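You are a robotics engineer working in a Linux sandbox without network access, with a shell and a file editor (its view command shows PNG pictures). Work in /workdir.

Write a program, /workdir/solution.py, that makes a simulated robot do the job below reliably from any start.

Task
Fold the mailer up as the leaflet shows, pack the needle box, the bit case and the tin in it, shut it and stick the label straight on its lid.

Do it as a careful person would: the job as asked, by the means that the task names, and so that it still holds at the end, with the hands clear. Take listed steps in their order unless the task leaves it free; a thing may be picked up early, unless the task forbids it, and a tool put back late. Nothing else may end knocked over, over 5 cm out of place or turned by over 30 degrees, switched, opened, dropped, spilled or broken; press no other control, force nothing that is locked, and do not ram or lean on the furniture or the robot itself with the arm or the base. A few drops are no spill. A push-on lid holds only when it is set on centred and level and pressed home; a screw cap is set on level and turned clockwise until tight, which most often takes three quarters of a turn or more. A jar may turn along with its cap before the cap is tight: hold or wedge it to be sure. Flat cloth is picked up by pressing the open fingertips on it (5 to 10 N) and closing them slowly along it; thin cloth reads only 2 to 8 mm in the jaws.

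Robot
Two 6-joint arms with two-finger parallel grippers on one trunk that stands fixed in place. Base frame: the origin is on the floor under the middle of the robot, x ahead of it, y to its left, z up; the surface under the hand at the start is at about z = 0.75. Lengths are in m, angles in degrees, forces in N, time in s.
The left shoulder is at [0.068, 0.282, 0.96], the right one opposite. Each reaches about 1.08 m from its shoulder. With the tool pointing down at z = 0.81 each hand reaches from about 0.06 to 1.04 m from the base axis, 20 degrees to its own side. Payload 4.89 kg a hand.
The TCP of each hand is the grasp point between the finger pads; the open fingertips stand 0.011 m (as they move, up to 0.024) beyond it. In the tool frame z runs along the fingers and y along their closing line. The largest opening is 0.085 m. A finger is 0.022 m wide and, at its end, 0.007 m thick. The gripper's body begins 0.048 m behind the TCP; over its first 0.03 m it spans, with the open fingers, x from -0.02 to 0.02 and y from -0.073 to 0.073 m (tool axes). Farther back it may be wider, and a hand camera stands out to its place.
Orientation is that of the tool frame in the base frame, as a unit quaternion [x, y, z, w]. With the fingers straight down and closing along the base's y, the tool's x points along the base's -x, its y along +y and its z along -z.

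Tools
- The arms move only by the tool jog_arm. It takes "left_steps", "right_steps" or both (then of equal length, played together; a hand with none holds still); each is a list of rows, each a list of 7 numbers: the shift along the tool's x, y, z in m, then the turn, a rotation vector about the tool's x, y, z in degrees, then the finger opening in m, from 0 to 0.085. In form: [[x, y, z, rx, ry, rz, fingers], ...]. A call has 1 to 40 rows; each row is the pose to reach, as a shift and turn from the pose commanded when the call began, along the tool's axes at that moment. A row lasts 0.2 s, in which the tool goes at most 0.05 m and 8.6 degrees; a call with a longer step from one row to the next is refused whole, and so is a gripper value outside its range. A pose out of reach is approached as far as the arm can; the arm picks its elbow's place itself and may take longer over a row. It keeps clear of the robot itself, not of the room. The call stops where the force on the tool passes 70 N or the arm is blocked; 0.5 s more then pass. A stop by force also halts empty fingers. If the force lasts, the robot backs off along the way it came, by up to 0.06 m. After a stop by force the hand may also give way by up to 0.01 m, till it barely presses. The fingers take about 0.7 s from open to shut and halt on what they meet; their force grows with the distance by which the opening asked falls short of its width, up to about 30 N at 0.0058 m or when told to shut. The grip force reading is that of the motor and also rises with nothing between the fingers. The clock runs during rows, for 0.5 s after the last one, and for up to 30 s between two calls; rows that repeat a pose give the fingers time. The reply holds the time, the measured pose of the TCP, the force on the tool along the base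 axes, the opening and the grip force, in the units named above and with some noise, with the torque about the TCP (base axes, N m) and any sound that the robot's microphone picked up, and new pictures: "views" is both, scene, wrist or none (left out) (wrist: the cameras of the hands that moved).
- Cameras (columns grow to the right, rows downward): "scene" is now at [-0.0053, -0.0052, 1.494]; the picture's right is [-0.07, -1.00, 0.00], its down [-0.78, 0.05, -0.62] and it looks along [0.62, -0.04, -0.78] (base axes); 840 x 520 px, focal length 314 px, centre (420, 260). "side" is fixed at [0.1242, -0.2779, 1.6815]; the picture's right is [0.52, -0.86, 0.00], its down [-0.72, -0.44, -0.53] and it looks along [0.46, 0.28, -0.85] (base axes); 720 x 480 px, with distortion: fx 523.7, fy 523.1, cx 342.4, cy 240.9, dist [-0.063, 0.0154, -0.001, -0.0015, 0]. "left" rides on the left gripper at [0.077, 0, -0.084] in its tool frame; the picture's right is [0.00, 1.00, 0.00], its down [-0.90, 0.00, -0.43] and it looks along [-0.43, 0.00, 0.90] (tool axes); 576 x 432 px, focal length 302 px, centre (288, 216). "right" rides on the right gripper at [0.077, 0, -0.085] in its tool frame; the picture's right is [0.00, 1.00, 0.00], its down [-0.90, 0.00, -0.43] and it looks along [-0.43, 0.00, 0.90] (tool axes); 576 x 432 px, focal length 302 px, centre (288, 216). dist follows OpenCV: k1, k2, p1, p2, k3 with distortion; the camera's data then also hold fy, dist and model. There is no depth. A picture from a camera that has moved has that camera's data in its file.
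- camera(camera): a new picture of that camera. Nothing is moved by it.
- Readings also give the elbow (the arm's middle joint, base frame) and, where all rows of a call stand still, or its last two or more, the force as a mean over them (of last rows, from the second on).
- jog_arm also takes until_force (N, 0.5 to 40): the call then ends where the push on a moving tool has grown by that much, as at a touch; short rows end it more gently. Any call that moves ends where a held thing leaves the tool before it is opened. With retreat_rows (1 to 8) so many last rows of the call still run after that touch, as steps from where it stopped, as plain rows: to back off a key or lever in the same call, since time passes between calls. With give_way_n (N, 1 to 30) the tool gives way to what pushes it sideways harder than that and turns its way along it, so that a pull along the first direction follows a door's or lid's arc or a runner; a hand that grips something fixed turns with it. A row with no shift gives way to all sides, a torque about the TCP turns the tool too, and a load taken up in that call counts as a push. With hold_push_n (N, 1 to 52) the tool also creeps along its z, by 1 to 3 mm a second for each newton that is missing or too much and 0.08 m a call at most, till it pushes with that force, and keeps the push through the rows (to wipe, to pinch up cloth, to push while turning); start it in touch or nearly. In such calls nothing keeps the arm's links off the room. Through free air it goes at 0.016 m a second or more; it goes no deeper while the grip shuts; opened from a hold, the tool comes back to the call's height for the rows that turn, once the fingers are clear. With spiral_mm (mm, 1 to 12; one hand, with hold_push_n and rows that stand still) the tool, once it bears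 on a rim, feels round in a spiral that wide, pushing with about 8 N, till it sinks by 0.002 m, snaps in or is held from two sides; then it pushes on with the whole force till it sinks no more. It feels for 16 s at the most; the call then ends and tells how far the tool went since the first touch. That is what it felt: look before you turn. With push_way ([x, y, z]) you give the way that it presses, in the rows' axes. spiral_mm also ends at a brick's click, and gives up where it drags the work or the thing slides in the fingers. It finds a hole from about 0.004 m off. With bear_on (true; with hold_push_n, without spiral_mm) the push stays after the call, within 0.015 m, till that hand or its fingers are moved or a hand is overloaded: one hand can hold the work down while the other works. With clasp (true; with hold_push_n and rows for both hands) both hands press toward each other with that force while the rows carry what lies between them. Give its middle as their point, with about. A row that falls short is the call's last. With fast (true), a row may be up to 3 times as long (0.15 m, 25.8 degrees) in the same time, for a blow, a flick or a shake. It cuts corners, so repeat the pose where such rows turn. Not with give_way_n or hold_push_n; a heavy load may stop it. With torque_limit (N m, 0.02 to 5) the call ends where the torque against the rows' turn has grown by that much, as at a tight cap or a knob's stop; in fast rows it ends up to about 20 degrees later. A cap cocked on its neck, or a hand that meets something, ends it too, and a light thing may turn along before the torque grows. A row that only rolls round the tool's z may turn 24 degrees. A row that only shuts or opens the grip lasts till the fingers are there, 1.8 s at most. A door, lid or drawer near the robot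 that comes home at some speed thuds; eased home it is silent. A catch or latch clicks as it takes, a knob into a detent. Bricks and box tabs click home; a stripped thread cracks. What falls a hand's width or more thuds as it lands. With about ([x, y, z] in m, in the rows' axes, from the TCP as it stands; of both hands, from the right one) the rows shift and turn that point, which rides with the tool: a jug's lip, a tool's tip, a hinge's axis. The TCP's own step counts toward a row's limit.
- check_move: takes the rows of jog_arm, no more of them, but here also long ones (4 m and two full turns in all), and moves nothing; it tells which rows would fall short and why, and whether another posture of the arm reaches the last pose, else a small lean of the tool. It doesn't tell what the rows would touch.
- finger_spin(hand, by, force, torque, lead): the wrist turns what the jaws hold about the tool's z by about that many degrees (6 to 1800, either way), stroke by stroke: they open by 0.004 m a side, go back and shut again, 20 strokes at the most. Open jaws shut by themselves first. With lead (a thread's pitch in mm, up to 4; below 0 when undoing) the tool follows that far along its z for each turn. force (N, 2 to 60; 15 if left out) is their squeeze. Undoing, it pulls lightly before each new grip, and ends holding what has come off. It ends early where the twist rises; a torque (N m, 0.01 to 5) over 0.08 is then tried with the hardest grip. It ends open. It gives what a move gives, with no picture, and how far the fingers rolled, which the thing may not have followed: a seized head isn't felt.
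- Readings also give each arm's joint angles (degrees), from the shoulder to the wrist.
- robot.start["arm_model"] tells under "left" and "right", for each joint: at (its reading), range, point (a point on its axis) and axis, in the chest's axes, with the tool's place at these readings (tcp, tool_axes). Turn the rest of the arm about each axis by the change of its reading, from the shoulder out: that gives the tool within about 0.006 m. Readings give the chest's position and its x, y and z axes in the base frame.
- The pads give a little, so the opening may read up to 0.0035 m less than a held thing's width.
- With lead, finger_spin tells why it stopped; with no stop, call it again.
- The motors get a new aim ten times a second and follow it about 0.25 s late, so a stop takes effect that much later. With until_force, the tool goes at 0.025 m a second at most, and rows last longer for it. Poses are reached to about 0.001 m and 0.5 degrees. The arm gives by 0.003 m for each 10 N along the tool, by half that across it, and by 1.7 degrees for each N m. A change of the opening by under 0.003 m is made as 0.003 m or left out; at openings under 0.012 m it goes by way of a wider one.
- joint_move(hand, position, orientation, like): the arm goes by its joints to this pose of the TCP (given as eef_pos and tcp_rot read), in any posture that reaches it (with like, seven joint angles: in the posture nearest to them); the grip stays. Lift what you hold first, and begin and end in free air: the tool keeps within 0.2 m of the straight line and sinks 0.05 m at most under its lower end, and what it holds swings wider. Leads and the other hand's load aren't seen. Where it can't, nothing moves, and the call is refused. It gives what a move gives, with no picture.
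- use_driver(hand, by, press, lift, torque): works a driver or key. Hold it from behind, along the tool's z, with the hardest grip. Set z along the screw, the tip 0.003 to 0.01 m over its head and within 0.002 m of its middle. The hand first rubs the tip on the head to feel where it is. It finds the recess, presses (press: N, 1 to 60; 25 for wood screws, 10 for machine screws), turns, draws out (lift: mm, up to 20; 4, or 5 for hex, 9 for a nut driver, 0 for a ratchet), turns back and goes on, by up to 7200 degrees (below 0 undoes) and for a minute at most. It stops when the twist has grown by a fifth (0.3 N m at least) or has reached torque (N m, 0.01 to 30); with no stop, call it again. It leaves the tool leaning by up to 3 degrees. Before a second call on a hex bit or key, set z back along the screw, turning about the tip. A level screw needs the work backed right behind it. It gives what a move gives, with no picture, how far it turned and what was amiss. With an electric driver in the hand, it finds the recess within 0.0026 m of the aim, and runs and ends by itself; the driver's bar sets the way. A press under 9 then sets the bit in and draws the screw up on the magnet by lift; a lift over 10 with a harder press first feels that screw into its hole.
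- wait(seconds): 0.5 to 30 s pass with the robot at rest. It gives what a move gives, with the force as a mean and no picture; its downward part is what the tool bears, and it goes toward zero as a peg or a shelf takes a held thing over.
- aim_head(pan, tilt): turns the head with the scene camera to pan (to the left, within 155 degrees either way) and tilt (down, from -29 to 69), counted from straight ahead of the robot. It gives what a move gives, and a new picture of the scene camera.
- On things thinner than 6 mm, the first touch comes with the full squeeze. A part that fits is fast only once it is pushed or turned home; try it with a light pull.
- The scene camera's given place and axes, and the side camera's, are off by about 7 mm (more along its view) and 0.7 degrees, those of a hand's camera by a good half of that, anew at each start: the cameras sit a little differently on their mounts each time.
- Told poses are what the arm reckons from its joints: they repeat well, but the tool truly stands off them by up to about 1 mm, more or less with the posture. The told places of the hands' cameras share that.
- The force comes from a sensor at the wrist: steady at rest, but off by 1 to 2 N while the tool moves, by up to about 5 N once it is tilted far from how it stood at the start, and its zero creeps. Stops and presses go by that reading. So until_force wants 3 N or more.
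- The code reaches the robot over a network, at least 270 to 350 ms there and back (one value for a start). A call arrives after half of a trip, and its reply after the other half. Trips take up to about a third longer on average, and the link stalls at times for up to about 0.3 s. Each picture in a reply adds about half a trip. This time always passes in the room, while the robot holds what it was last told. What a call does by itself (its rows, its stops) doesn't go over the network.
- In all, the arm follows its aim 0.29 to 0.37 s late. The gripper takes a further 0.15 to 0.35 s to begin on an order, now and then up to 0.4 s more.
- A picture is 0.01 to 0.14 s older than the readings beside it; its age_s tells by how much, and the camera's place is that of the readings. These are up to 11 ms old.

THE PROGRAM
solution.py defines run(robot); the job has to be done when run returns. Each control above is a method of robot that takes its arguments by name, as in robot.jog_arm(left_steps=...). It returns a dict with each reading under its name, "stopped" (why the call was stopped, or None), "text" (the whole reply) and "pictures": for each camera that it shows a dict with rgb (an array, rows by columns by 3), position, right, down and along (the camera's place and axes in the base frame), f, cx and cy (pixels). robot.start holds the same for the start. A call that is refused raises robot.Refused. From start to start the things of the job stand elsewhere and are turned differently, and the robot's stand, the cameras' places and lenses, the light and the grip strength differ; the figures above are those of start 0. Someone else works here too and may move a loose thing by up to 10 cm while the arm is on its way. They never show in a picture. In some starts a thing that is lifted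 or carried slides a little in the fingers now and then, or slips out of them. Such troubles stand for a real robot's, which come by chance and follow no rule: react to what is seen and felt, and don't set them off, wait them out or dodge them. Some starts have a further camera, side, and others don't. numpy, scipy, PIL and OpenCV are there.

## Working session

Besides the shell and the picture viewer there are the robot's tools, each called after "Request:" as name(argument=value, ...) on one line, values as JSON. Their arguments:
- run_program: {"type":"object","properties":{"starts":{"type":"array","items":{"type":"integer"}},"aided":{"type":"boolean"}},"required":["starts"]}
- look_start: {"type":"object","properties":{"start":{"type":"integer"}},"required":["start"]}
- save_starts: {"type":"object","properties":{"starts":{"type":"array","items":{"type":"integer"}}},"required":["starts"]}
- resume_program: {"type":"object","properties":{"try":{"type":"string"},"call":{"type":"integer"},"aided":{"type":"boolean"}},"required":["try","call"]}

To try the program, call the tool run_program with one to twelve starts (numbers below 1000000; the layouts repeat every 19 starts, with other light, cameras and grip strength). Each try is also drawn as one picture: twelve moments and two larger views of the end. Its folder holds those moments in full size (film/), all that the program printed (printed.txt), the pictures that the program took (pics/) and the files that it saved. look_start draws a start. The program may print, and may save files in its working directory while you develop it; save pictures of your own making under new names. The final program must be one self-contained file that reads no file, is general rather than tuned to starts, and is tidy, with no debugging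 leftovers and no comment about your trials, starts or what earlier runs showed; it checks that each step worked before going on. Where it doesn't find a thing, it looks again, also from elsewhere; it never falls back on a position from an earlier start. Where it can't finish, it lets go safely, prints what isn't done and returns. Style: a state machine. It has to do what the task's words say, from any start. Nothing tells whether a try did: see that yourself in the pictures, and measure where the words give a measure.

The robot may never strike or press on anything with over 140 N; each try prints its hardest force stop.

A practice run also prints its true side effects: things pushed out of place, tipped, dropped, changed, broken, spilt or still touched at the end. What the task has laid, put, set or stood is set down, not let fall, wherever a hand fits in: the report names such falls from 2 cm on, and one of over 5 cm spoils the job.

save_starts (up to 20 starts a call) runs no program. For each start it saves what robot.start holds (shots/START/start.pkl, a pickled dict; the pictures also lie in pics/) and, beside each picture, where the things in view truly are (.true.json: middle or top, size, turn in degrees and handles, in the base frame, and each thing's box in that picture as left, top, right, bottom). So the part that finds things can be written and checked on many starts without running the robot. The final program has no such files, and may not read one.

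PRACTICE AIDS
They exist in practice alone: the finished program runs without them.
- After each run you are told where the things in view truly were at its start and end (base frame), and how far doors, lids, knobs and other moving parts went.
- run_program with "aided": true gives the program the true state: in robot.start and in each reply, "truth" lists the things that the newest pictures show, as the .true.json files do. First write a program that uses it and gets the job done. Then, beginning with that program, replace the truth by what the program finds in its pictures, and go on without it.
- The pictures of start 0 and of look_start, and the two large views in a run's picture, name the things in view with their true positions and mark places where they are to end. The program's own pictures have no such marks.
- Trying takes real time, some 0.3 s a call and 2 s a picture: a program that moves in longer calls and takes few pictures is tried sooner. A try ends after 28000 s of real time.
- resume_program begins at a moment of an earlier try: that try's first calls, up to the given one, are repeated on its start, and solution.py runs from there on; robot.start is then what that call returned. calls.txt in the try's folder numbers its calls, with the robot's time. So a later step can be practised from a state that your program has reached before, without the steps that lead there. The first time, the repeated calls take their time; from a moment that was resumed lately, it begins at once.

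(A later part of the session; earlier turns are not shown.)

```bash
cd /workdir && cat dev/src/a_core.py
```

```text
"""Fold a roll-end mailer, pack three things in it, shut it and label it.

Lengths are in mm and angles in degrees, except where a robot call wants metres.
The mailer's frame has its origin under the middle of the base panel, x along the
long side to the right, y toward the lid and z up.
"""
import re
from collections import defaultdict, namedtuple
from functools import partial

import cv2
import numpy as np
from scipy import ndimage, optimize
from scipy.spatial.transform import Rotation

X, Y, Z = np.eye(3)
HAND = {-1: "left", 1: "right"}
TABLE = 750.0
CARD = 3.0
PAD = 8.0
OPEN = 85.0
UNKNOWN = float("nan")

Pose = namedtuple("Pose", "p R gap")


class Trouble(Exception):
    """A step did not work out."""


# ---------------------------------------------------------------- geometry

def vec(*v):
    return np.array(v, float)


def unit(v):
    return np.asarray(v, float) / np.linalg.norm(v)


def sin(a):
    return np.sin(np.radians(a))


def cos(a):
    return np.cos(np.radians(a))


def turn(axis, angle):
    return Rotation.from_rotvec(unit(axis) * np.radians(angle)).as_matrix()


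def angle_between(Ra, Rb):
    return np.degrees(Rotation.from_matrix(Ra.T @ Rb).magnitude())


def wrap(angle, period=360):
    return (angle + period / 2) % period - period / 2


def steps(start, end, size):
    """Even steps from start (left out) to end."""
    return np.linspace(start, end, int(np.ceil(abs(end - start) / size)) + 1)[1:]


def tool_axes(up, cam):
    """Tool frame whose wrist lies toward up and whose camera lies toward cam."""
    z = -unit(up)
    x = unit(cam - z * (cam @ z))
    return np.column_stack([x, np.cross(z, x), z])


def tip_length(gap):
    """How far the fingertips stand beyond the TCP at this opening."""
    return np.sqrt(57.5 ** 2 - (gap / 2 - 5.7) ** 2) - 33.0


class Place:
    """A frame that lies on the table."""

    def __init__(self, x, y, yaw, z=TABLE):
        self.origin, self.yaw, self.R = vec(x, y, z), yaw, turn(Z, yaw)

    def world(self, p):
        return np.asarray(p, float) @ self.R.T + self.origin

    def local(self, p):
        return (np.asarray(p, float) - self.origin) @ self.R

    def offset(self, other, period=360):
        """How far apart two places are; a degree counts as 2 mm."""
        return np.linalg.norm([*(self.origin - other.origin)[:2], 2 * wrap(self.yaw - other.yaw, period)])

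    def pose(self, tip, up, cam, gap=0.0, width=None):
        """Hand pose with the middle of the fingertips at tip; width is what the jaws really span."""
        R = self.R @ tool_axes(np.asarray(up, float), np.asarray(cam, float))
        return Pose(self.world(tip) - R[:, 2] * tip_length(gap if width is None else width), R, gap)


class Panel:
    """A panel's middle plane: o on its hinge, u outward from it, e along it, n the way it folds."""

    def __init__(self, o, u, e, n):
        self.o, self.u, self.e, self.n = o, u, e, n

    def folded(self, a):
        return Panel(self.o, cos(a) * self.u + sin(a) * self.n, self.e, cos(a) * self.n - sin(a) * self.u)

    def beyond(self, r):
        return Panel(self.o + r * self.u, self.u, self.e, self.n)

    def beside(self, t):
        return Panel(self.o + t * self.e, np.sign(t) * self.e, self.u, self.n)

    def at(self, r, t=0.0, h=0.0):
        return self.o + r * self.u + t * self.e + h * self.n


EAR, INNER, WING, FLAP, LID, WALL = 49.0, 66.4, 58.5, 62.5, 105.4, 68.5  # the panels' lengths
NOTCH = (132.5, 68.5)  # where the jaws straddle an ear's end, beside a side wall of the blank
SHUT, FEEDER = 70.0, 76.0  # the heights of the shut lid and of the label on its feeder


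def long_wall(end, a):
    """The back (end = 1) or front (end = -1) wall."""
    return Panel(vec(0, 54 * end, CARD / 2), end * Y, X, Z).folded(a)


def ear(side, end, wall, a):
    return long_wall(end, wall).beside(95 * side).folded(a)


def outer_wall(side, a):
    return Panel(vec(98.3 * side, 0, CARD / 2), side * X, Y, Z).folded(a)


def inner_wall(side, outer, roll):
    return outer_wall(side, outer).beyond(68.1).folded(roll / 2).beyond(6.7).folded(roll / 2)


def lid(a, wall=90):
    return long_wall(1, wall).beyond(67.6).folded(a)


def wing(side, a, lid_angle=0):
    return lid(lid_angle).beside(87.5 * side).folded(a)


def flap(a, lid_angle=0):
    return lid(lid_angle).beyond(LID).folded(a)


# ---------------------------------------------------------------- arms

def wrist_of(side, p, R):
    """Arm's stretch (shoulder to wrist), the wrist's bend and its roll for a tool pose."""
    z = R[:, 2]
    d = p - 242 * z - vec(60, -420 * side, 960)
    azimuth = np.degrees(np.arctan2(d[1], d[0]) - side * np.arcsin(min(1, 134 / np.hypot(d[0], d[1]))))
    normal = vec(-sin(azimuth), cos(azimuth), 0)
    axis = unit(np.cross(z, normal))
    stretch = np.linalg.norm(d - 100 * axis - 134 * side * normal)
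    bend = np.degrees(np.arccos(np.clip(side * z @ normal, -1, 1)))
    roll = np.degrees(np.arctan2(np.cross(R[:, 0], axis) @ z, -axis @ R[:, 0]))
    return stretch, bend, roll


class Arms:
    """Keeps the commanded poses and turns paths of poses into jog_arm calls. Hands are -1 (left) and 1."""

    def __init__(self, robot):
        self.robot, self.reply = robot, robot.start
        self.aim = {side: self.measured(side) for side in HAND}
        self.bearing, self.clicks = set(), 0

    def measured(self, side):
        name = HAND[side]
        return Pose(1000 * np.array(self.reply[name + "_eef_pos"]),
                    Rotation.from_quat(self.reply[name + "_tcp_rot"]).as_matrix(), self.opening(side))

    def opening(self, side):
        return float(np.clip(1000 * self.reply[HAND[side] + "_finger_gap"], 0, OPEN))

    def force(self, side):
        return np.array(self.reply[HAND[side] + "_contact_force"])

    def tip(self, side):
        pose = self.measured(side)
        return pose.p + pose.R[:, 2] * tip_length(pose.gap)

    def resync(self, side):
        self.aim[side] = self.measured(side)._replace(gap=self.aim[side].gap)

    def rows(self, side, poses, speed, spin):
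        """Fill in the rows between the poses; the wrist rolls within its range, not by the short way."""
        out, a = [], self.aim[side]
        for b in poses:
            swing = np.cross(a.R[:, 2], b.R[:, 2])
            tilt = np.degrees(np.arctan2(np.linalg.norm(swing), a.R[:, 2] @ b.R[:, 2]))
            swing = swing if tilt > 1e-6 else X
            rest = (turn(swing, tilt) @ a.R).T @ b.R
            roll = np.degrees(np.arctan2(rest[1, 0], rest[0, 0]))
            wanted = wrist_of(side, b.p, b.R)[2] - wrist_of(side, a.p, a.R)[2]
            if abs(roll) > 20:
                roll += 360 * round((wanted - roll) / 360)
            n = int(max(1, np.ceil(np.linalg.norm(b.p - a.p) / speed), np.ceil(np.hypot(tilt, roll) / spin)))
            for t in np.arange(1, n + 1) / n:
                out.append(Pose(a.p + t * (b.p - a.p), turn(swing, t * tilt) @ a.R @ turn(Z, t * roll), b.gap))
            a = b
        return out

    def move(self, paths, speed=45.0, spin=8.3, views="none", holding=False, **options):
        """Play the paths (hand -> poses); speed and spin are per row. Returns why it stopped, or None."""
        for _ in range(12):
            rows = {side: self.rows(side, poses, speed, spin) for side, poses in paths.items()}
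            count = max(map(len, rows.values()))
            rows = {side: r + [r[-1]] * (count - len(r)) for side, r in rows.items()}
            done = min(count, 40)
            for side, poses in rows.items():
                a = self.aim[side]
                options[HAND[side] + "_steps"] = [
                    [*(a.R.T @ (b.p - a.p) / 1000).tolist(),
                     *np.degrees(Rotation.from_matrix(a.R.T @ b.R).as_rotvec()).tolist(), float(b.gap) / 1000]
                    for b in poses[:done]]
            self.reply = self.robot.jog_arm(views=views if done == count else "none", **options)
            self.listen()
            stopped = self.reply["stopped"]
            row = re.search(r"row (\d+)", stopped or "")
            reached = min(int(row.group(1)), done) if row else done
            for side, poses in rows.items():
                self.aim[side] = poses[reached - 1]
                if stopped or self.lag(side) > 20:
                    self.resync(side)
            brushed = stopped and "left the tool" in stopped and not holding
            if not brushed and (stopped or done == count):
                break
            paths = {side: poses[reached - bool(brushed):] for side, poses in rows.items()}
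        return stopped

    def lag(self, side):
        pose, aim = self.measured(side), self.aim[side]
        return max(np.linalg.norm(pose.p - aim.p), 2 * angle_between(pose.R, aim.R))

    def go(self, side, *poses, **options):
        """A move of one hand that has to run to its end."""
        self.both({side: poses}, **options)

    def both(self, paths, **options):
        stopped = self.move(paths, **options)
        if stopped:
            raise Trouble(stopped)

    def arrive(self, side, *poses, **options):
        """A move that ends in free air, exactly at its last pose."""
        self.go(side, *poses, **options)
        if self.lag(side) > 1.5:
            self.resync(side)
        if np.linalg.norm(self.aim[side].p - poses[-1].p) > 1e-6:
            self.go(side, poses[-1], **options)
            if self.lag(side) > 4 or np.linalg.norm(self.aim[side].p - poses[-1].p) > 1e-6:
                raise Trouble(f"the {HAND[side]} hand does not get to its place")

    def shifted(self, side, shift, gap=None):
        a = self.aim[side]
        return Pose(a.p + shift, a.R, a.gap if gap is None else gap)

    def backed(self, side, distance, gap=None):
        return self.shifted(side, -distance * self.aim[side].R[:, 2], gap)

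    def grip(self, side, gap):
        self.go(side, self.aim[side]._replace(gap=gap))
        return self.opening(side)

    def touch(self, side, depth, force=3.0):
        """Go down till the hand meets something; returns whether it did."""
        return bool(self.move({side: [self.shifted(side, -depth * Z)]}, speed=1.2, until_force=force))

    def bear(self, side, force):
        """Press down and keep pressing."""
        down = self.aim[side].R.T @ -Z
        self.bearing.add(side)
        self.go(side, *[self.aim[side]] * 6, hold_push_n=force, bear_on=True, push_way=down.tolist())
        self.resync(side)
        if self.force(side)[2] < force / 2:
            raise Trouble("the holding hand finds nothing to press on")

    def unbear(self, side):
        if side in self.bearing:
            self.bearing.remove(side)
            self.resync(side)
            self.move({side: [self.shifted(side, 28 * Z)]})
            self.resync(side)

    def wait(self, seconds):
        self.reply = self.robot.wait(seconds=seconds)
        self.listen()

    def listen(self):
        self.clicks += str(self.reply.get("heard")).count("click")
```

```bash
cd /workdir && cat dev/src/f_job.py
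```

```text
# ---------------------------------------------------------------- the state machine

class Job(Labeller):
    """One method for each state. It does its step and checks it; it may name another state to go on with."""

    def __init__(self, robot):
        super().__init__(robot)
        self.attempt = 0

    def survey(self):
        """Find the blank and the label, and work out the cameras' errors from several views of the blank."""
        self.mounts.clear()
        self.stand_back()
        self.robot.aim_head(pan=(8, 0, 15, -8)[self.attempt % 4], tilt=52)
        views, flat = [self.view("scene")], Shape({})
        guess = search_mailer(views[0], flat, Place(600, 0, 0), 300, np.arange(-180, 180, 3))
        guess, share = fit_mailer(views, flat, guess)
        if share < 0.55:
            raise Trouble("the mailer is not in sight")
        square = Place(*guess.origin[:2], -90)
        for y, a in ((-20, 0), (40, 65), (110, 125)):
            self.arms.both({side: [square.pose(vec(150 * side, y, 175), Z, vec(side * sin(a), -cos(a), 0), OPEN)]
                            for side in HAND})
            views += map(self.view, HAND.values())
        self.box, share = fit_mailer(views, flat, guess, (20, 10, 5, 3), calibrate=True)
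        self.note(f"calibrated {share:.2f}", place=self.box)
        if share < 0.85:
            raise Trouble("the views of the mailer do not agree")
        self.feeder = self.find_label(views[0], vec(650, -350), 300, TABLE + FEEDER)
        if self.feeder is None:
            raise Trouble("the label is not in sight")

    def overview(self):
        """A free view of the bench, its map, and the place where both hands have room to fold."""
        self.stand_back()
        scene = self.view("scene")
        self.box = self.sight([scene])
        bench = Bench(scene, self.box)
        x, feeder = np.clip(bench.edge + 120, 465, 660), self.feeder.world(61 * Y)
        return scene, bench, Place(x, max(120, feeder[1] + 430 - 0.4 * abs(feeder[0] - x)), -86)

    def clear(self):
        scene, bench, goal = self.overview()
        limit = max(goal.origin[1], self.box.origin[1]) + 375
        for item in NEEDLES, BITS, TIN:
            self.places[item] = find(scene, item, vec(600, 300), 350) or self.seek(item)
        near = sorted((-place.origin[1], item) for item, place in self.places.items() if place.origin[1] < limit)
        if not near:
            return None
        _, item = near[self.attempt // 2 % len(near)]
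        spots = [vec(x, y, TABLE) for x in np.arange(bench.edge + 75, 800, 10) for y in limit + np.arange(35, 190, 15)]
        spot = min(spots, key=lambda spot: 50 * max(0, 65 - bench.room(spot)) + 2 * spot[1]
                   + np.linalg.norm(spot - self.places[item].origin))
        self.pick(item, 6, self.attempt)
        self.set_down(Place(*spot[:2], 0))
        return "clear"

    def square(self):
        """Slide the blank to the free place; the harder it follows, the farther off it may stay."""
        _, bench, goal = self.overview()
        self.retire()
        self.locate()
        distance, near = self.box.offset(goal), 22 + 6 * self.attempt
        if distance > 12:
            way = bench.route(self.box, goal)
            self.slide(way, max(HAND, key=lambda diagonal: min(
                bench.footing(place.world(side * vec(NOTCH[0] + 15, diagonal * NOTCH[1], 0)))
                for place in (self.box, *way) for side in HAND)))
            self.locate()
        if self.box.offset(goal) > max(near, distance - 20):
            raise Trouble("the blank did not follow")
        return "square" if self.box.offset(goal) > near else None

    def wall(self, end):
        self.locate()
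        self.raise_wall(-end, end)
        self.retire()
        self.angles.update({("ear", side, end): -15 for side in HAND})
        if self.measure(("wall", end), range(0, 89, 4)) < 65:
            raise Trouble("the wall does not stand")

    def ears(self, side):
        self.locate()
        self.hold_inside(-side)
        for end in -1, 1:
            if self.angles["ear", side, end] != 90:
                self.fold_ear(side, end)
        for end in -1, 1:
            self.square_wall(side, end)
        self.retire()

    def side(self, side):
        self.locate()
        self.hold_inside(-side)
        if ("outer", side) not in self.angles:
            self.raise_side(side)
        self.roll_side(side)
        self.seat_tabs(side)
        self.retire()
        if self.measure(("outer", side), range(0, 101, 10)) < 80:
            raise Trouble("the side wall has sprung back")

    def pack(self, item, grip, drop, goal):
        """Grip is the fingertips' height on the thing; it is set down at drop along the box and pushed to goal."""
        self.locate()
        spot = self.inside(item) if self.attempt else None
        if spot is None:
            self.retire(-1)
            self.pick(item, grip, self.attempt)
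            self.put_in(drop, grip + 1 if drop != goal else 19)
            spot = self.inside(item)
        if spot is not None and drop != goal:
            self.push_aside(item, spot, goal)
            spot = self.inside(item)
        self.retire()
        if spot is None:
            raise Trouble(f"the {item.name} is not in the box")

    def wing(self, side):
        self.locate()
        self.hold(-side, (4, -8), vec(-0.3 * side, -0.25, 1), -Y, 0, 30, CARD + TIN.height)
        self.fold_wing(side)
        self.retire()
        if self.measure(("wing", side), range(0, 121, 5)) < 75:
            raise Trouble("the wing has sprung back")

    def flap(self):
        self.locate()
        self.hold_rim(1)
        self.fold_flap(-1)
        self.arms.go(-1, self.rest_pose(-1)._replace(p=self.rest_pose(-1).p + 60 * Z))
        self.retire()
        if self.measure("flap", range(0, 61, 5)) < 35:
            raise Trouble("the flap has sprung back")

    def lid(self):
        self.locate()
        self.hold_rim(1)
        if "lid" not in self.angles:
            self.fold_lid(-1)
        self.shut_lid(-1)
        self.retire()
        self.angles["flap"] = 88
        if self.measure("lid", range(10, 95, 3)) < 84:
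            raise Trouble("the lid does not stay shut")

    def label(self):
        self.locate()
        if not (self.attempt and self.label_on_lid()):
            self.retire()
            self.take_label(self.label_on_feeder())
            self.lay_label()
            self.retire()
            self.locate()
        if self.label_on_lid() is None:
            raise Trouble("the label is not on the lid")

    def smooth(self):
        label = self.label_on_lid()
        if label is None:
            raise Trouble("the label is not on the lid")
        self.dab(label, (-33, -16, 0, 16, 33))
        self.retire()
        if self.measure("lid", range(10, 95, 3)) < 84:
            raise Trouble("the lid has come open")
        if abs(wrap(label.yaw - self.box.yaw)) > 6:
            print("The label sits askew.")

    def let_go(self):
        """Put down what is carried, open the jaws, back them off and lift the hands out of the work."""
        arms = self.arms
        for side in HAND:
            arms.resync(side)
        if self.load and arms.opening(-1) > self.load[0].width - 8:
            item, place, z = self.load
            if arms.tip(-1)[2] > TABLE + 45 or np.linalg.norm(self.box.local(arms.tip(-1))[:2]) < 100:
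                rise = TABLE + z + 82 - arms.tip(-1)[2]
                self.carry(arms.shifted(-1, rise * Z), self.grip_pose(item, place, z + 82))
            self.set_down(place)
        self.load = None
        for side in HAND:
            if side not in arms.bearing and arms.tip(side)[2] < TABLE + 150:
                gap = min(arms.opening(side) + 12, OPEN) if arms.opening(side) > 1 else 0
                arms.move({side: [arms.aim[side]._replace(gap=gap)] * 3 + [arms.backed(side, 50, gap)]}, speed=15)
        if self.box:
            self.retire()
        else:
            self.stand_back()


State = namedtuple("State", "goal action then")
STATES = {
    "survey": State("find the mailer and the label", Job.survey, "clear"),
    "clear": State("move the things out of the way", Job.clear, "square"),
    "square": State("slide the blank to a free place", Job.square, "front wall"),
    "front wall": State("raise the front wall", partial(Job.wall, end=-1), "back wall"),
    "back wall": State("raise the back wall", partial(Job.wall, end=1), "left ears"),
    "left ears": State("fold the left ears in", partial(Job.ears, side=-1), "right ears"),
    "right ears": State("fold the right ears in", partial(Job.ears, side=1), "right side"),
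    "right side": State("roll and lock the right wall", partial(Job.side, side=1), "left side"),
    "left side": State("roll and lock the left wall", partial(Job.side, side=-1), "needles"),
    "needles": State("pack the needle box", partial(Job.pack, item=NEEDLES, grip=6, drop=-22, goal=-53), "bits"),
    "bits": State("pack the bit case", partial(Job.pack, item=BITS, grip=6, drop=26, goal=57), "tin"),
    "tin": State("pack the tin", partial(Job.pack, item=TIN, grip=8, drop=4, goal=4), "right wing"),
    "right wing": State("fold the lid's right wing", partial(Job.wing, side=1), "left wing"),
    "left wing": State("fold the lid's left wing", partial(Job.wing, side=-1), "flap"),
    "flap": State("fold the tuck flap", Job.flap, "lid"),
    "lid": State("shut the lid", Job.lid, "label"),
    "label": State("lay the label on the lid", Job.label, "smooth"),
    "smooth": State("press the label on", Job.smooth, None),
}
ATTEMPTS, STEPS = 6, 70


def work(job, state):
    """Run the states. After a trouble the hands let go and the state begins anew. Returns the state left undone."""
    for _ in range(STEPS):
        if state is None or job.attempt == ATTEMPTS:
            break
        job.note(f"STATE {state}")
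        try:
            state, job.attempt = STATES[state].action(job) or STATES[state].then, 0
        except (Trouble, job.robot.Refused) as trouble:
            print(f"Could not {STATES[state].goal}: {trouble}")
            job.note("trouble", -1)
            job.attempt += 1
            try:
                job.let_go()
            except (Trouble, job.robot.Refused) as trouble:
                print(f"Could not get the hands clear: {trouble}")
    return state


def run(robot):
    state = work(Job(robot), "survey")
    if state is None:
        print("The mailer is folded, packed, shut and labelled.")
    while state:
        print(f"Not done: {STATES[state].goal}")
        state = STATES[state].then
```

```bash
cd /workdir && ls runs/039_start51 runs/039_start51/film; ls runs/039_start51/pics | tail -40
```

```text
runs/039_start51:
calls.txt
film
film.png
pics
printed.txt
solution.py

runs/039_start51/film:
00_0s.png
01_73s.png
02_168s.png
03_385s.png
04_518s.png
05_682s.png
06_782s.png
07_830s.png
08_893s.png
09_972s.png
10_1006s.png
11_1040s.png
532_right.json
532_right.png
534_scene.json
534_scene.png
536_scene.json
536_scene.png
537_left.json
537_left.png
538_right.json
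538_right.png
541_left.json
541_left.png
544_right.json
544_right.png
546_scene.json
546_scene.png
548_scene.json
548_scene.png
549_left.json
549_left.png
550_right.json
550_right.png
553_left.json
553_left.png
556_right.json
556_right.png
558_scene.json
558_scene.png
560_scene.json
560_scene.png
561_left.json
561_left.png
562_right.json
562_right.png
565_left.json
565_left.png
568_right.json
568_right.png
570_scene.json
570_scene.png
```

```bash
cd /workdir && cat dev/src/b_eyes.py
```

```text
# ---------------------------------------------------------------- seeing

def mirrored(*half):
    return [(r, -t) for r, t in half] + list(half[::-1])


def strip(length, half):
    return mirrored((0, half), (length, half))


def panels_of(angles):
    """The mailer's panels with their outlines, for these crease angles; creases left out are flat."""
    a = defaultdict(float, angles)
    cover = lid(a["lid"], a["wall", 1])
    parts = [(Panel(vec(-98.3, 0, CARD / 2), X, Y, Z), strip(196.6, 54)),
             (long_wall(-1, a["wall", -1]), strip(WALL, 95)), (long_wall(1, a["wall", 1]), strip(67.6, 95)),
             (cover, strip(LID, 87.5)),
             (cover.beyond(LID).folded(a["flap"]), mirrored((0, 82.5), (43, 82.5), (57.5, 77.5), (FLAP, 63)))]
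    for side in HAND:
        outer, roll = a["outer", side], a["roll", side]
        parts += [(ear(side, end, a["wall", end], a["ear", side, end]), [(0, 3), (50, 3), (50, 51), (25, 65), (0, 66)])
                  for end in (-1, 1)]
        parts += [(outer_wall(side, outer), strip(68.1, 56)),
                  (outer_wall(side, outer).beyond(68.1).folded(roll / 2), strip(6.7, 51.5)),
                  (inner_wall(side, outer, roll),
                   mirrored((0, 51.6), (INNER, 48.3), (INNER, 38), (69, 38), (69, 19), (INNER, 19))),
                  (cover.beside(87.5 * side).folded(a["wing", side]),
                   [(0, 3), (20, 8.7), (39.5, 23), (WING, 46.4), (WING, 78.2), (0, 99.8)])]
    return parts


class Shape:
    """The mailer in one state of folding: its faces, and points along their edges.

    Panels that hang on a crease of unknown angle are left out.
    """

    def __init__(self, angles):
        self.faces, edges = [], []
        for panel, outline in panels_of(angles):
            corners = np.array([panel.at(r, t) for r, t in outline])
            if np.isnan(corners).any():
                continue
            skin = CARD / 2 * panel.n
            self.faces += [corners + skin, corners - skin]
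            for a, b in zip(corners, np.roll(corners, -1, 0)):
                n = int(np.linalg.norm(b - a) / 7)
                edges += [(a + (b - a) * (i + 1) / (n + 1), unit(b - a), skin) for i in range(n)]
        self.points, self.tangents, self.skins = np.array(edges).transpose(1, 0, 2)


def sample(image, uv):
    uv = np.clip(uv, -9, 9999).astype(np.float32)
    return cv2.remap(image.astype(np.float32), uv[..., 0], uv[..., 1], cv2.INTER_LINEAR)


def disc(radius):
    return cv2.getStructuringElement(cv2.MORPH_ELLIPSE, (2 * int(radius) + 1,) * 2)


def filled(size, polygons):
    mask = np.zeros(size, np.uint8)
    for polygon in polygons:
        cv2.fillPoly(mask, [np.round(8 * np.clip(polygon, -3000, 3000)).astype(np.int32)], 1, shift=3)
    return mask


class Chart:
    """A square grid on a level plane; its columns run along x and its rows along y."""

    def __init__(self, centre, half, cell, z=TABLE):
        n = int(half / cell)
        self.cell, self.z, self.corner, self.size = cell, z, np.array(centre[:2]) - n * cell, (2 * n + 1,) * 2
        self.points = self.point(np.indices(self.size)[::-1].transpose(1, 2, 0))

    def point(self, uv):
        xy = self.corner + self.cell * np.asarray(uv, float)
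        return np.concatenate([xy, np.full((*xy.shape[:-1], 1), self.z)], -1)

    def index(self, points):
        return (points[..., :2] - self.corner) / self.cell


class View:
    """One picture. Its colours are taken against the table's green: warm and cool are 0 there.

    mounts holds each camera's error: its shift, its turn, and the pixels by which it swells the card.
    """

    def __init__(self, name, picture, mounts):
        self.name, self.mounts = name, mounts
        self.position = 1000 * np.array(picture["position"])
        self.axes = np.column_stack([picture[k] for k in ("right", "down", "along")])
        self.f, self.centre = picture["f"], vec(picture["cx"], picture["cy"]) - 0.5
        rgb = cv2.GaussianBlur(np.asarray(picture["rgb"], np.float32), (0, 0), 0.7) + 4
        warm, cool = np.log(rgb[..., 0] / rgb[..., 1]), np.log(rgb[..., 2] / rgb[..., 1])
        green = (warm < -0.25) & (cool < 0.05) & (cool > -0.45) & (rgb[..., 1] > 40)
        base = np.median(rgb[green], 0) if green.mean() > 0.01 else vec(80, 132, 113)
        self.warm, self.cool = warm - np.log(base[0] / base[1]), cool - np.log(base[2] / base[1])
        self.table = (abs(self.warm) < 0.22) & (abs(self.cool) < 0.14)
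        self.card = (abs(self.warm - 0.78) < 0.26) & (abs(self.cool + 0.36) < 0.32)
        self.white = (rgb[..., 2] > 1.3 * base[2]) & (abs(self.warm - 0.48) < 0.16) & (abs(self.cool - 0.12) < 0.16)

    def camera(self, mount=None):
        mount = self.mounts[self.name] if mount is None else mount
        twist = Rotation.from_rotvec(np.radians(mount[3:6])).as_matrix()
        return self.position + self.axes @ mount[:3], self.axes @ twist

    def project(self, points, mount=None):
        position, axes = self.camera(mount)
        d = (points - position) @ axes
        return self.centre + self.f * d[..., :2] / np.maximum(d[..., 2:], 5)

    def scale(self, place):
        """Pixels to the mm there."""
        return self.f / np.linalg.norm(self.position - place.origin)

    def onto(self, chart, image):
        return sample(image, self.project(chart.points))

    def shadow(self, points, z=TABLE):
        """Where the points seem to lie on a level plane."""
        position = self.camera()[0]
        return position + (points - position) * (z - position[2]) / (points[..., 2:] - position[2])

    def silhouette(self, shape, place):
        return filled(self.warm.shape, [self.project(place.world(face)) for face in shape.faces])

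    def edges(self, shape, place, reach):
        """Match the shape's outline with steps from card to table within reach (mm).

        Returns the matched points, their outward normals and where they were found, all but the
        first in the picture, and the share of the outline in plain view that was matched.
        """
        mask, uv = self.silhouette(shape, place), self.project(place.world(shape.points))
        along = self.project(place.world(shape.points + shape.tangents)) - uv
        scale = np.linalg.norm(along, axis=1, keepdims=True) + 1e-9
        normal = along[:, ::-1] * vec(1, -1) / scale
        facing = np.round(sample(mask, (uv - 4 * normal)[None]) - sample(mask, (uv + 4 * normal)[None]))[0]
        normal *= facing[:, None]
        outward = np.sign(((self.project(place.world(shape.points + shape.skins)) - uv) * normal).sum(1, keepdims=True))
        points = shape.points + outward * shape.skins
        uv = self.project(place.world(points))
        span = max(2.0, reach * self.scale(place))
        offsets = np.arange(-span - 3, span + 3.5, 0.5)
        line = uv[:, None] + offsets[:, None] * normal[:, None]
        warm = sample(self.warm, line) - 0.33
        card, table = sample(self.card, line) > 0.5, sample(self.table, line) > 0.5
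        step = (warm[:, 6:-7] > 0) & (warm[:, 7:-6] <= 0) & card[:, :-13] & table[:, 13:]
        rows, best = np.arange(len(uv)), np.argmin(abs(offsets[6:-7]) + 999 * ~step, 1)
        found = step[rows, best] & (facing != 0)
        before, after = warm[rows, best + 6], warm[rows, best + 7]
        where = uv + (offsets[best + 6] + 0.5 * before / np.maximum(before - after, 1e-6))[:, None] * normal
        plain = (facing != 0) & (table[:, 0] | table[:, -1]) & (card | table)[:, 0] & (card | table)[:, -1]
        return points[found], normal[found], where[found], found.sum() / max(1, (found | plain).sum())


def search_mailer(view, shape, place, span, yaws):
    """The best place for the shape within span of a first guess, among these yaws."""
    wide, near = Chart(place.origin, 440 + span, 5), Chart(place.origin, 440, 5)
    image, best = view.onto(wide, view.card) - view.onto(wide, view.table), (-np.inf, place)
    for yaw in yaws:
        turned = Place(*place.origin[:2], yaw)
        mask = filled(near.size, [near.index(view.shadow(turned.world(face))) for face in shape.faces])
        scores = cv2.matchTemplate(image, 2 * mask.astype(np.float32) - cv2.dilate(mask, disc(5)), cv2.TM_CCORR)
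        _, score, _, at = cv2.minMaxLoc(scores)
        if score > best[0]:
            best = score, Place(*wide.point(np.add(at, near.size[0] // 2))[:2], yaw)
    return best[1]


def fit_mailer(views, shape, place, reaches=(16, 8, 4), calibrate=False):
    """Fit the mailer's place, and if asked the cameras' mounts, to its outline in the views.

    Returns the place and the share of the outline that bears it out.
    """
    mounts = views[0].mounts
    names = sorted({view.name for view in views}) if calibrate else []
    spread = np.ravel([(2 if name == "scene" else 1) * vec(4, 4, 5, 0.4, 0.4, 0.4, 0.5) for name in names])
    for reach in reaches:
        matches = [view.edges(shape, place, reach) for view in views]
        counts = [len(match[0]) for match in matches]
        if sum(counts) < 20:
            return place, 0.0

        def misses(x):
            trial, tried = Place(*x[:3]), {**mounts, **dict(zip(names, x[3:].reshape(-1, 7)))}
            out = [(x[:3] - start[:3]) / 50, x[3:] / spread]
            for view, (points, normal, where, _) in zip(views, matches):
                mount = tried[view.name]
                miss = ((view.project(trial.world(points), mount) - where) * normal).sum(1) + mount[6]
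                out.append(miss / np.hypot(0.5, 0.06 * points[:, 2] * view.scale(place)))
            return np.concatenate(out)

        start = np.concatenate([place.origin[:2], [place.yaw], *[mounts[name] for name in names]])
        x = optimize.least_squares(misses, start, loss="cauchy", f_scale=reach / 3, x_scale="jac", max_nfev=20).x
        place = Place(*x[:3])
        mounts.update(zip(names, x[3:].reshape(-1, 7)))
    return place, float(np.average([match[3] for match in matches], weights=counts))


def gauge(views, place, angles, crease, candidates):
    """Which of these angles of a crease fits the mailer's silhouette in the views best."""
    evidence = [(1.0 * view.card - view.table - view.white) / view.scale(place) ** 2 for view in views]

    def score(angle):
        shape = Shape({**angles, crease: angle})
        return sum(image[view.silhouette(shape, place) > 0].sum() for view, image in zip(views, evidence))

    return max(candidates, key=score)


Item = namedtuple("Item", "name length width height colour")  # colour is positive on the thing
NEEDLES = Item("needle box", 78, 44, 18, lambda view: np.minimum(view.cool - 0.3, 0.6 - view.warm))
BITS = Item("bit case", 72, 36, 17, lambda view: -view.cool - np.maximum(0.6, 1.3 * view.warm - 0.3))
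TIN = Item("tin", 51, 51, 17, lambda view: view.warm + 0.6 * np.minimum(0, view.cool) - 1.1)
LABEL = Item("label", 90, 44, 0, lambda view: view.white - 0.5)


def find(view, item, centre, span, floor=TABLE):
    """The patch of the item's colour and size within span of centre, or None; its x runs along its length."""
    chart = Chart(centre, span + 50, 2 if view.name == "scene" else 0.8, floor + 0.7 * item.height)
    least, best, swell = 12 + item.height, None, 0.2 * item.height - chart.cell
    for margin in 0, 0.2, -0.12:
        mask = (view.onto(chart, item.colour(view) > margin) > 0.5).astype(np.uint8)
        mask = ndimage.binary_fill_holes(cv2.morphologyEx(mask, cv2.MORPH_CLOSE, disc(6 / chart.cell)))
        mask = cv2.morphologyEx(mask.astype(np.uint8), cv2.MORPH_OPEN, disc(5 / chart.cell))
        for contour in cv2.findContours(mask, cv2.RETR_EXTERNAL, cv2.CHAIN_APPROX_NONE)[0]:
            middle, (a, b), yaw = cv2.minAreaRect(contour)
            misfit = np.linalg.norm(vec(max(a, b), min(a, b)) * chart.cell - swell - (item.length, item.width))
            if misfit < least and 0 < contour.min() and contour.max() < chart.size[0] - 1:
                least, best = misfit, Place(*chart.point(middle)[:2], wrap(yaw + 90 * (b > a), 180), floor)
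        if least < 9:
            break
    return best


class Bench:
    """The bench from above: where its front edge is, and how much room there is round the flat blank."""

    def __init__(self, view, blank):
        self.chart = chart = Chart(vec(700, 100), 750, 5)
        x, y, flat = chart.points[..., 0], chart.points[..., 1], Shape({})
        own = cv2.dilate(filled(chart.size, [chart.index(blank.world(face)) for face in flat.faces]), disc(2))
        green = view.onto(chart, view.table) > 0.5
        self.edge = x[0, np.argmax(green[abs(y[:, 0] - 100) < 400].mean(0) > 0.25)]
        taken = cv2.morphologyEx((~green & (own == 0)).astype(np.uint8), cv2.MORPH_OPEN, np.ones((4, 4))) > 0
        self.gaps = ndimage.distance_transform_edt(~taken | (x < self.edge + 15)) * chart.cell
        self.outline = flat.points

    def room(self, points):
        """The least distance from these points to anything that stands on the bench."""
        return float(sample(self.gaps, self.chart.index(np.reshape(points, (1, -1, 3)))).min())

    def footing(self, point):
        """The room round a point, with the bench's edge counted in."""
        return min(self.room(point), 2 * (point[0] - self.edge))

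    def route(self, start, goal):
        """Places along the way that keeps the blank on the bench and clearest of other things."""
        def leg(a, b):
            ends = [vec(*place.origin[:2], goal.yaw + wrap(place.yaw - goal.yaw)) for place in (a, b)]
            count = 1 + int(np.linalg.norm((ends[1] - ends[0]) * (1, 1, 4)) / 7)
            return [Place(*between) for between in np.linspace(*ends, count + 1)[1:]]

        def cost(way):
            outlines = [place.world(self.outline) for place in way[::2]]
            return sum(10 + max(0, 45 - self.room(outline)) ** 2 + max(0, self.edge - outline[:, 0].min()) ** 2
                       for outline in outlines)

        x, y = start.origin[:2]
        stops = [Place(max(x + dx, min(x, goal.origin[0]) - 20), y + dy, yaw)
                 for dx in (-50, -20, 0, 30) for dy in (0, 40, 80, 130, 200) for yaw in (start.yaw, goal.yaw)]
        return min((leg(start, stop) + leg(stop, goal) for stop in stops), key=cost)


class Watcher:
    """Keeps track of the mailer: self.box is its frame and self.angles holds its creases."""

    def __init__(self, robot):
        self.robot, self.arms = robot, Arms(robot)
        self.mounts, self.angles, self.box = defaultdict(lambda: np.zeros(7)), {}, None

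    def view(self, name):
        return View(name, self.robot.camera(camera=name)["pictures"][name], self.mounts)

    def views(self):
        """New pictures from the head and from the hands that are up."""
        return [self.view("scene")] + [self.view(HAND[side]) for side in HAND if self.arms.tip(side)[2] > TABLE + 150]

    def sight(self, views):
        """The mailer's place in the views; it is searched for if it is not where it was."""
        shape = Shape(self.angles)
        place, share = fit_mailer(views, shape, self.box)
        for least, span, swing in (0.8, 150, 45), (0.55, 400, 90):
            if share < least:
                guess = search_mailer(views[0], shape, self.box, span, self.box.yaw + np.arange(-swing, swing + 1, 3))
                place, share = max((place, share), fit_mailer(views, shape, guess), key=lambda fit: fit[1])
        self.note(f"sight {share:.2f}", place=place)
        if share < 0.55:
            raise Trouble("the mailer is not in sight")
        return place

    def locate(self):
        views = self.views()
        self.box = self.sight(views)
        return views

    def confirm(self):
        """Make sure that the mailer has stayed where it was last seen."""
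        place, before = self.sight(self.views()), self.box
        if place.offset(before) > 7:
            self.box = place
            raise Trouble("the mailer has moved")

    def measure(self, crease, candidates):
        """Find the mailer again and the angle of one of its creases."""
        self.angles[crease] = UNKNOWN
        views = self.locate()
        self.angles[crease] = gauge(views, self.box, self.angles, crease, candidates)
        self.box = self.sight(views)
        self.note(f"gauge {crease} {self.angles[crease]}")
        return self.angles[crease]

    def note(self, text, side=None, place=None):
        pass
```

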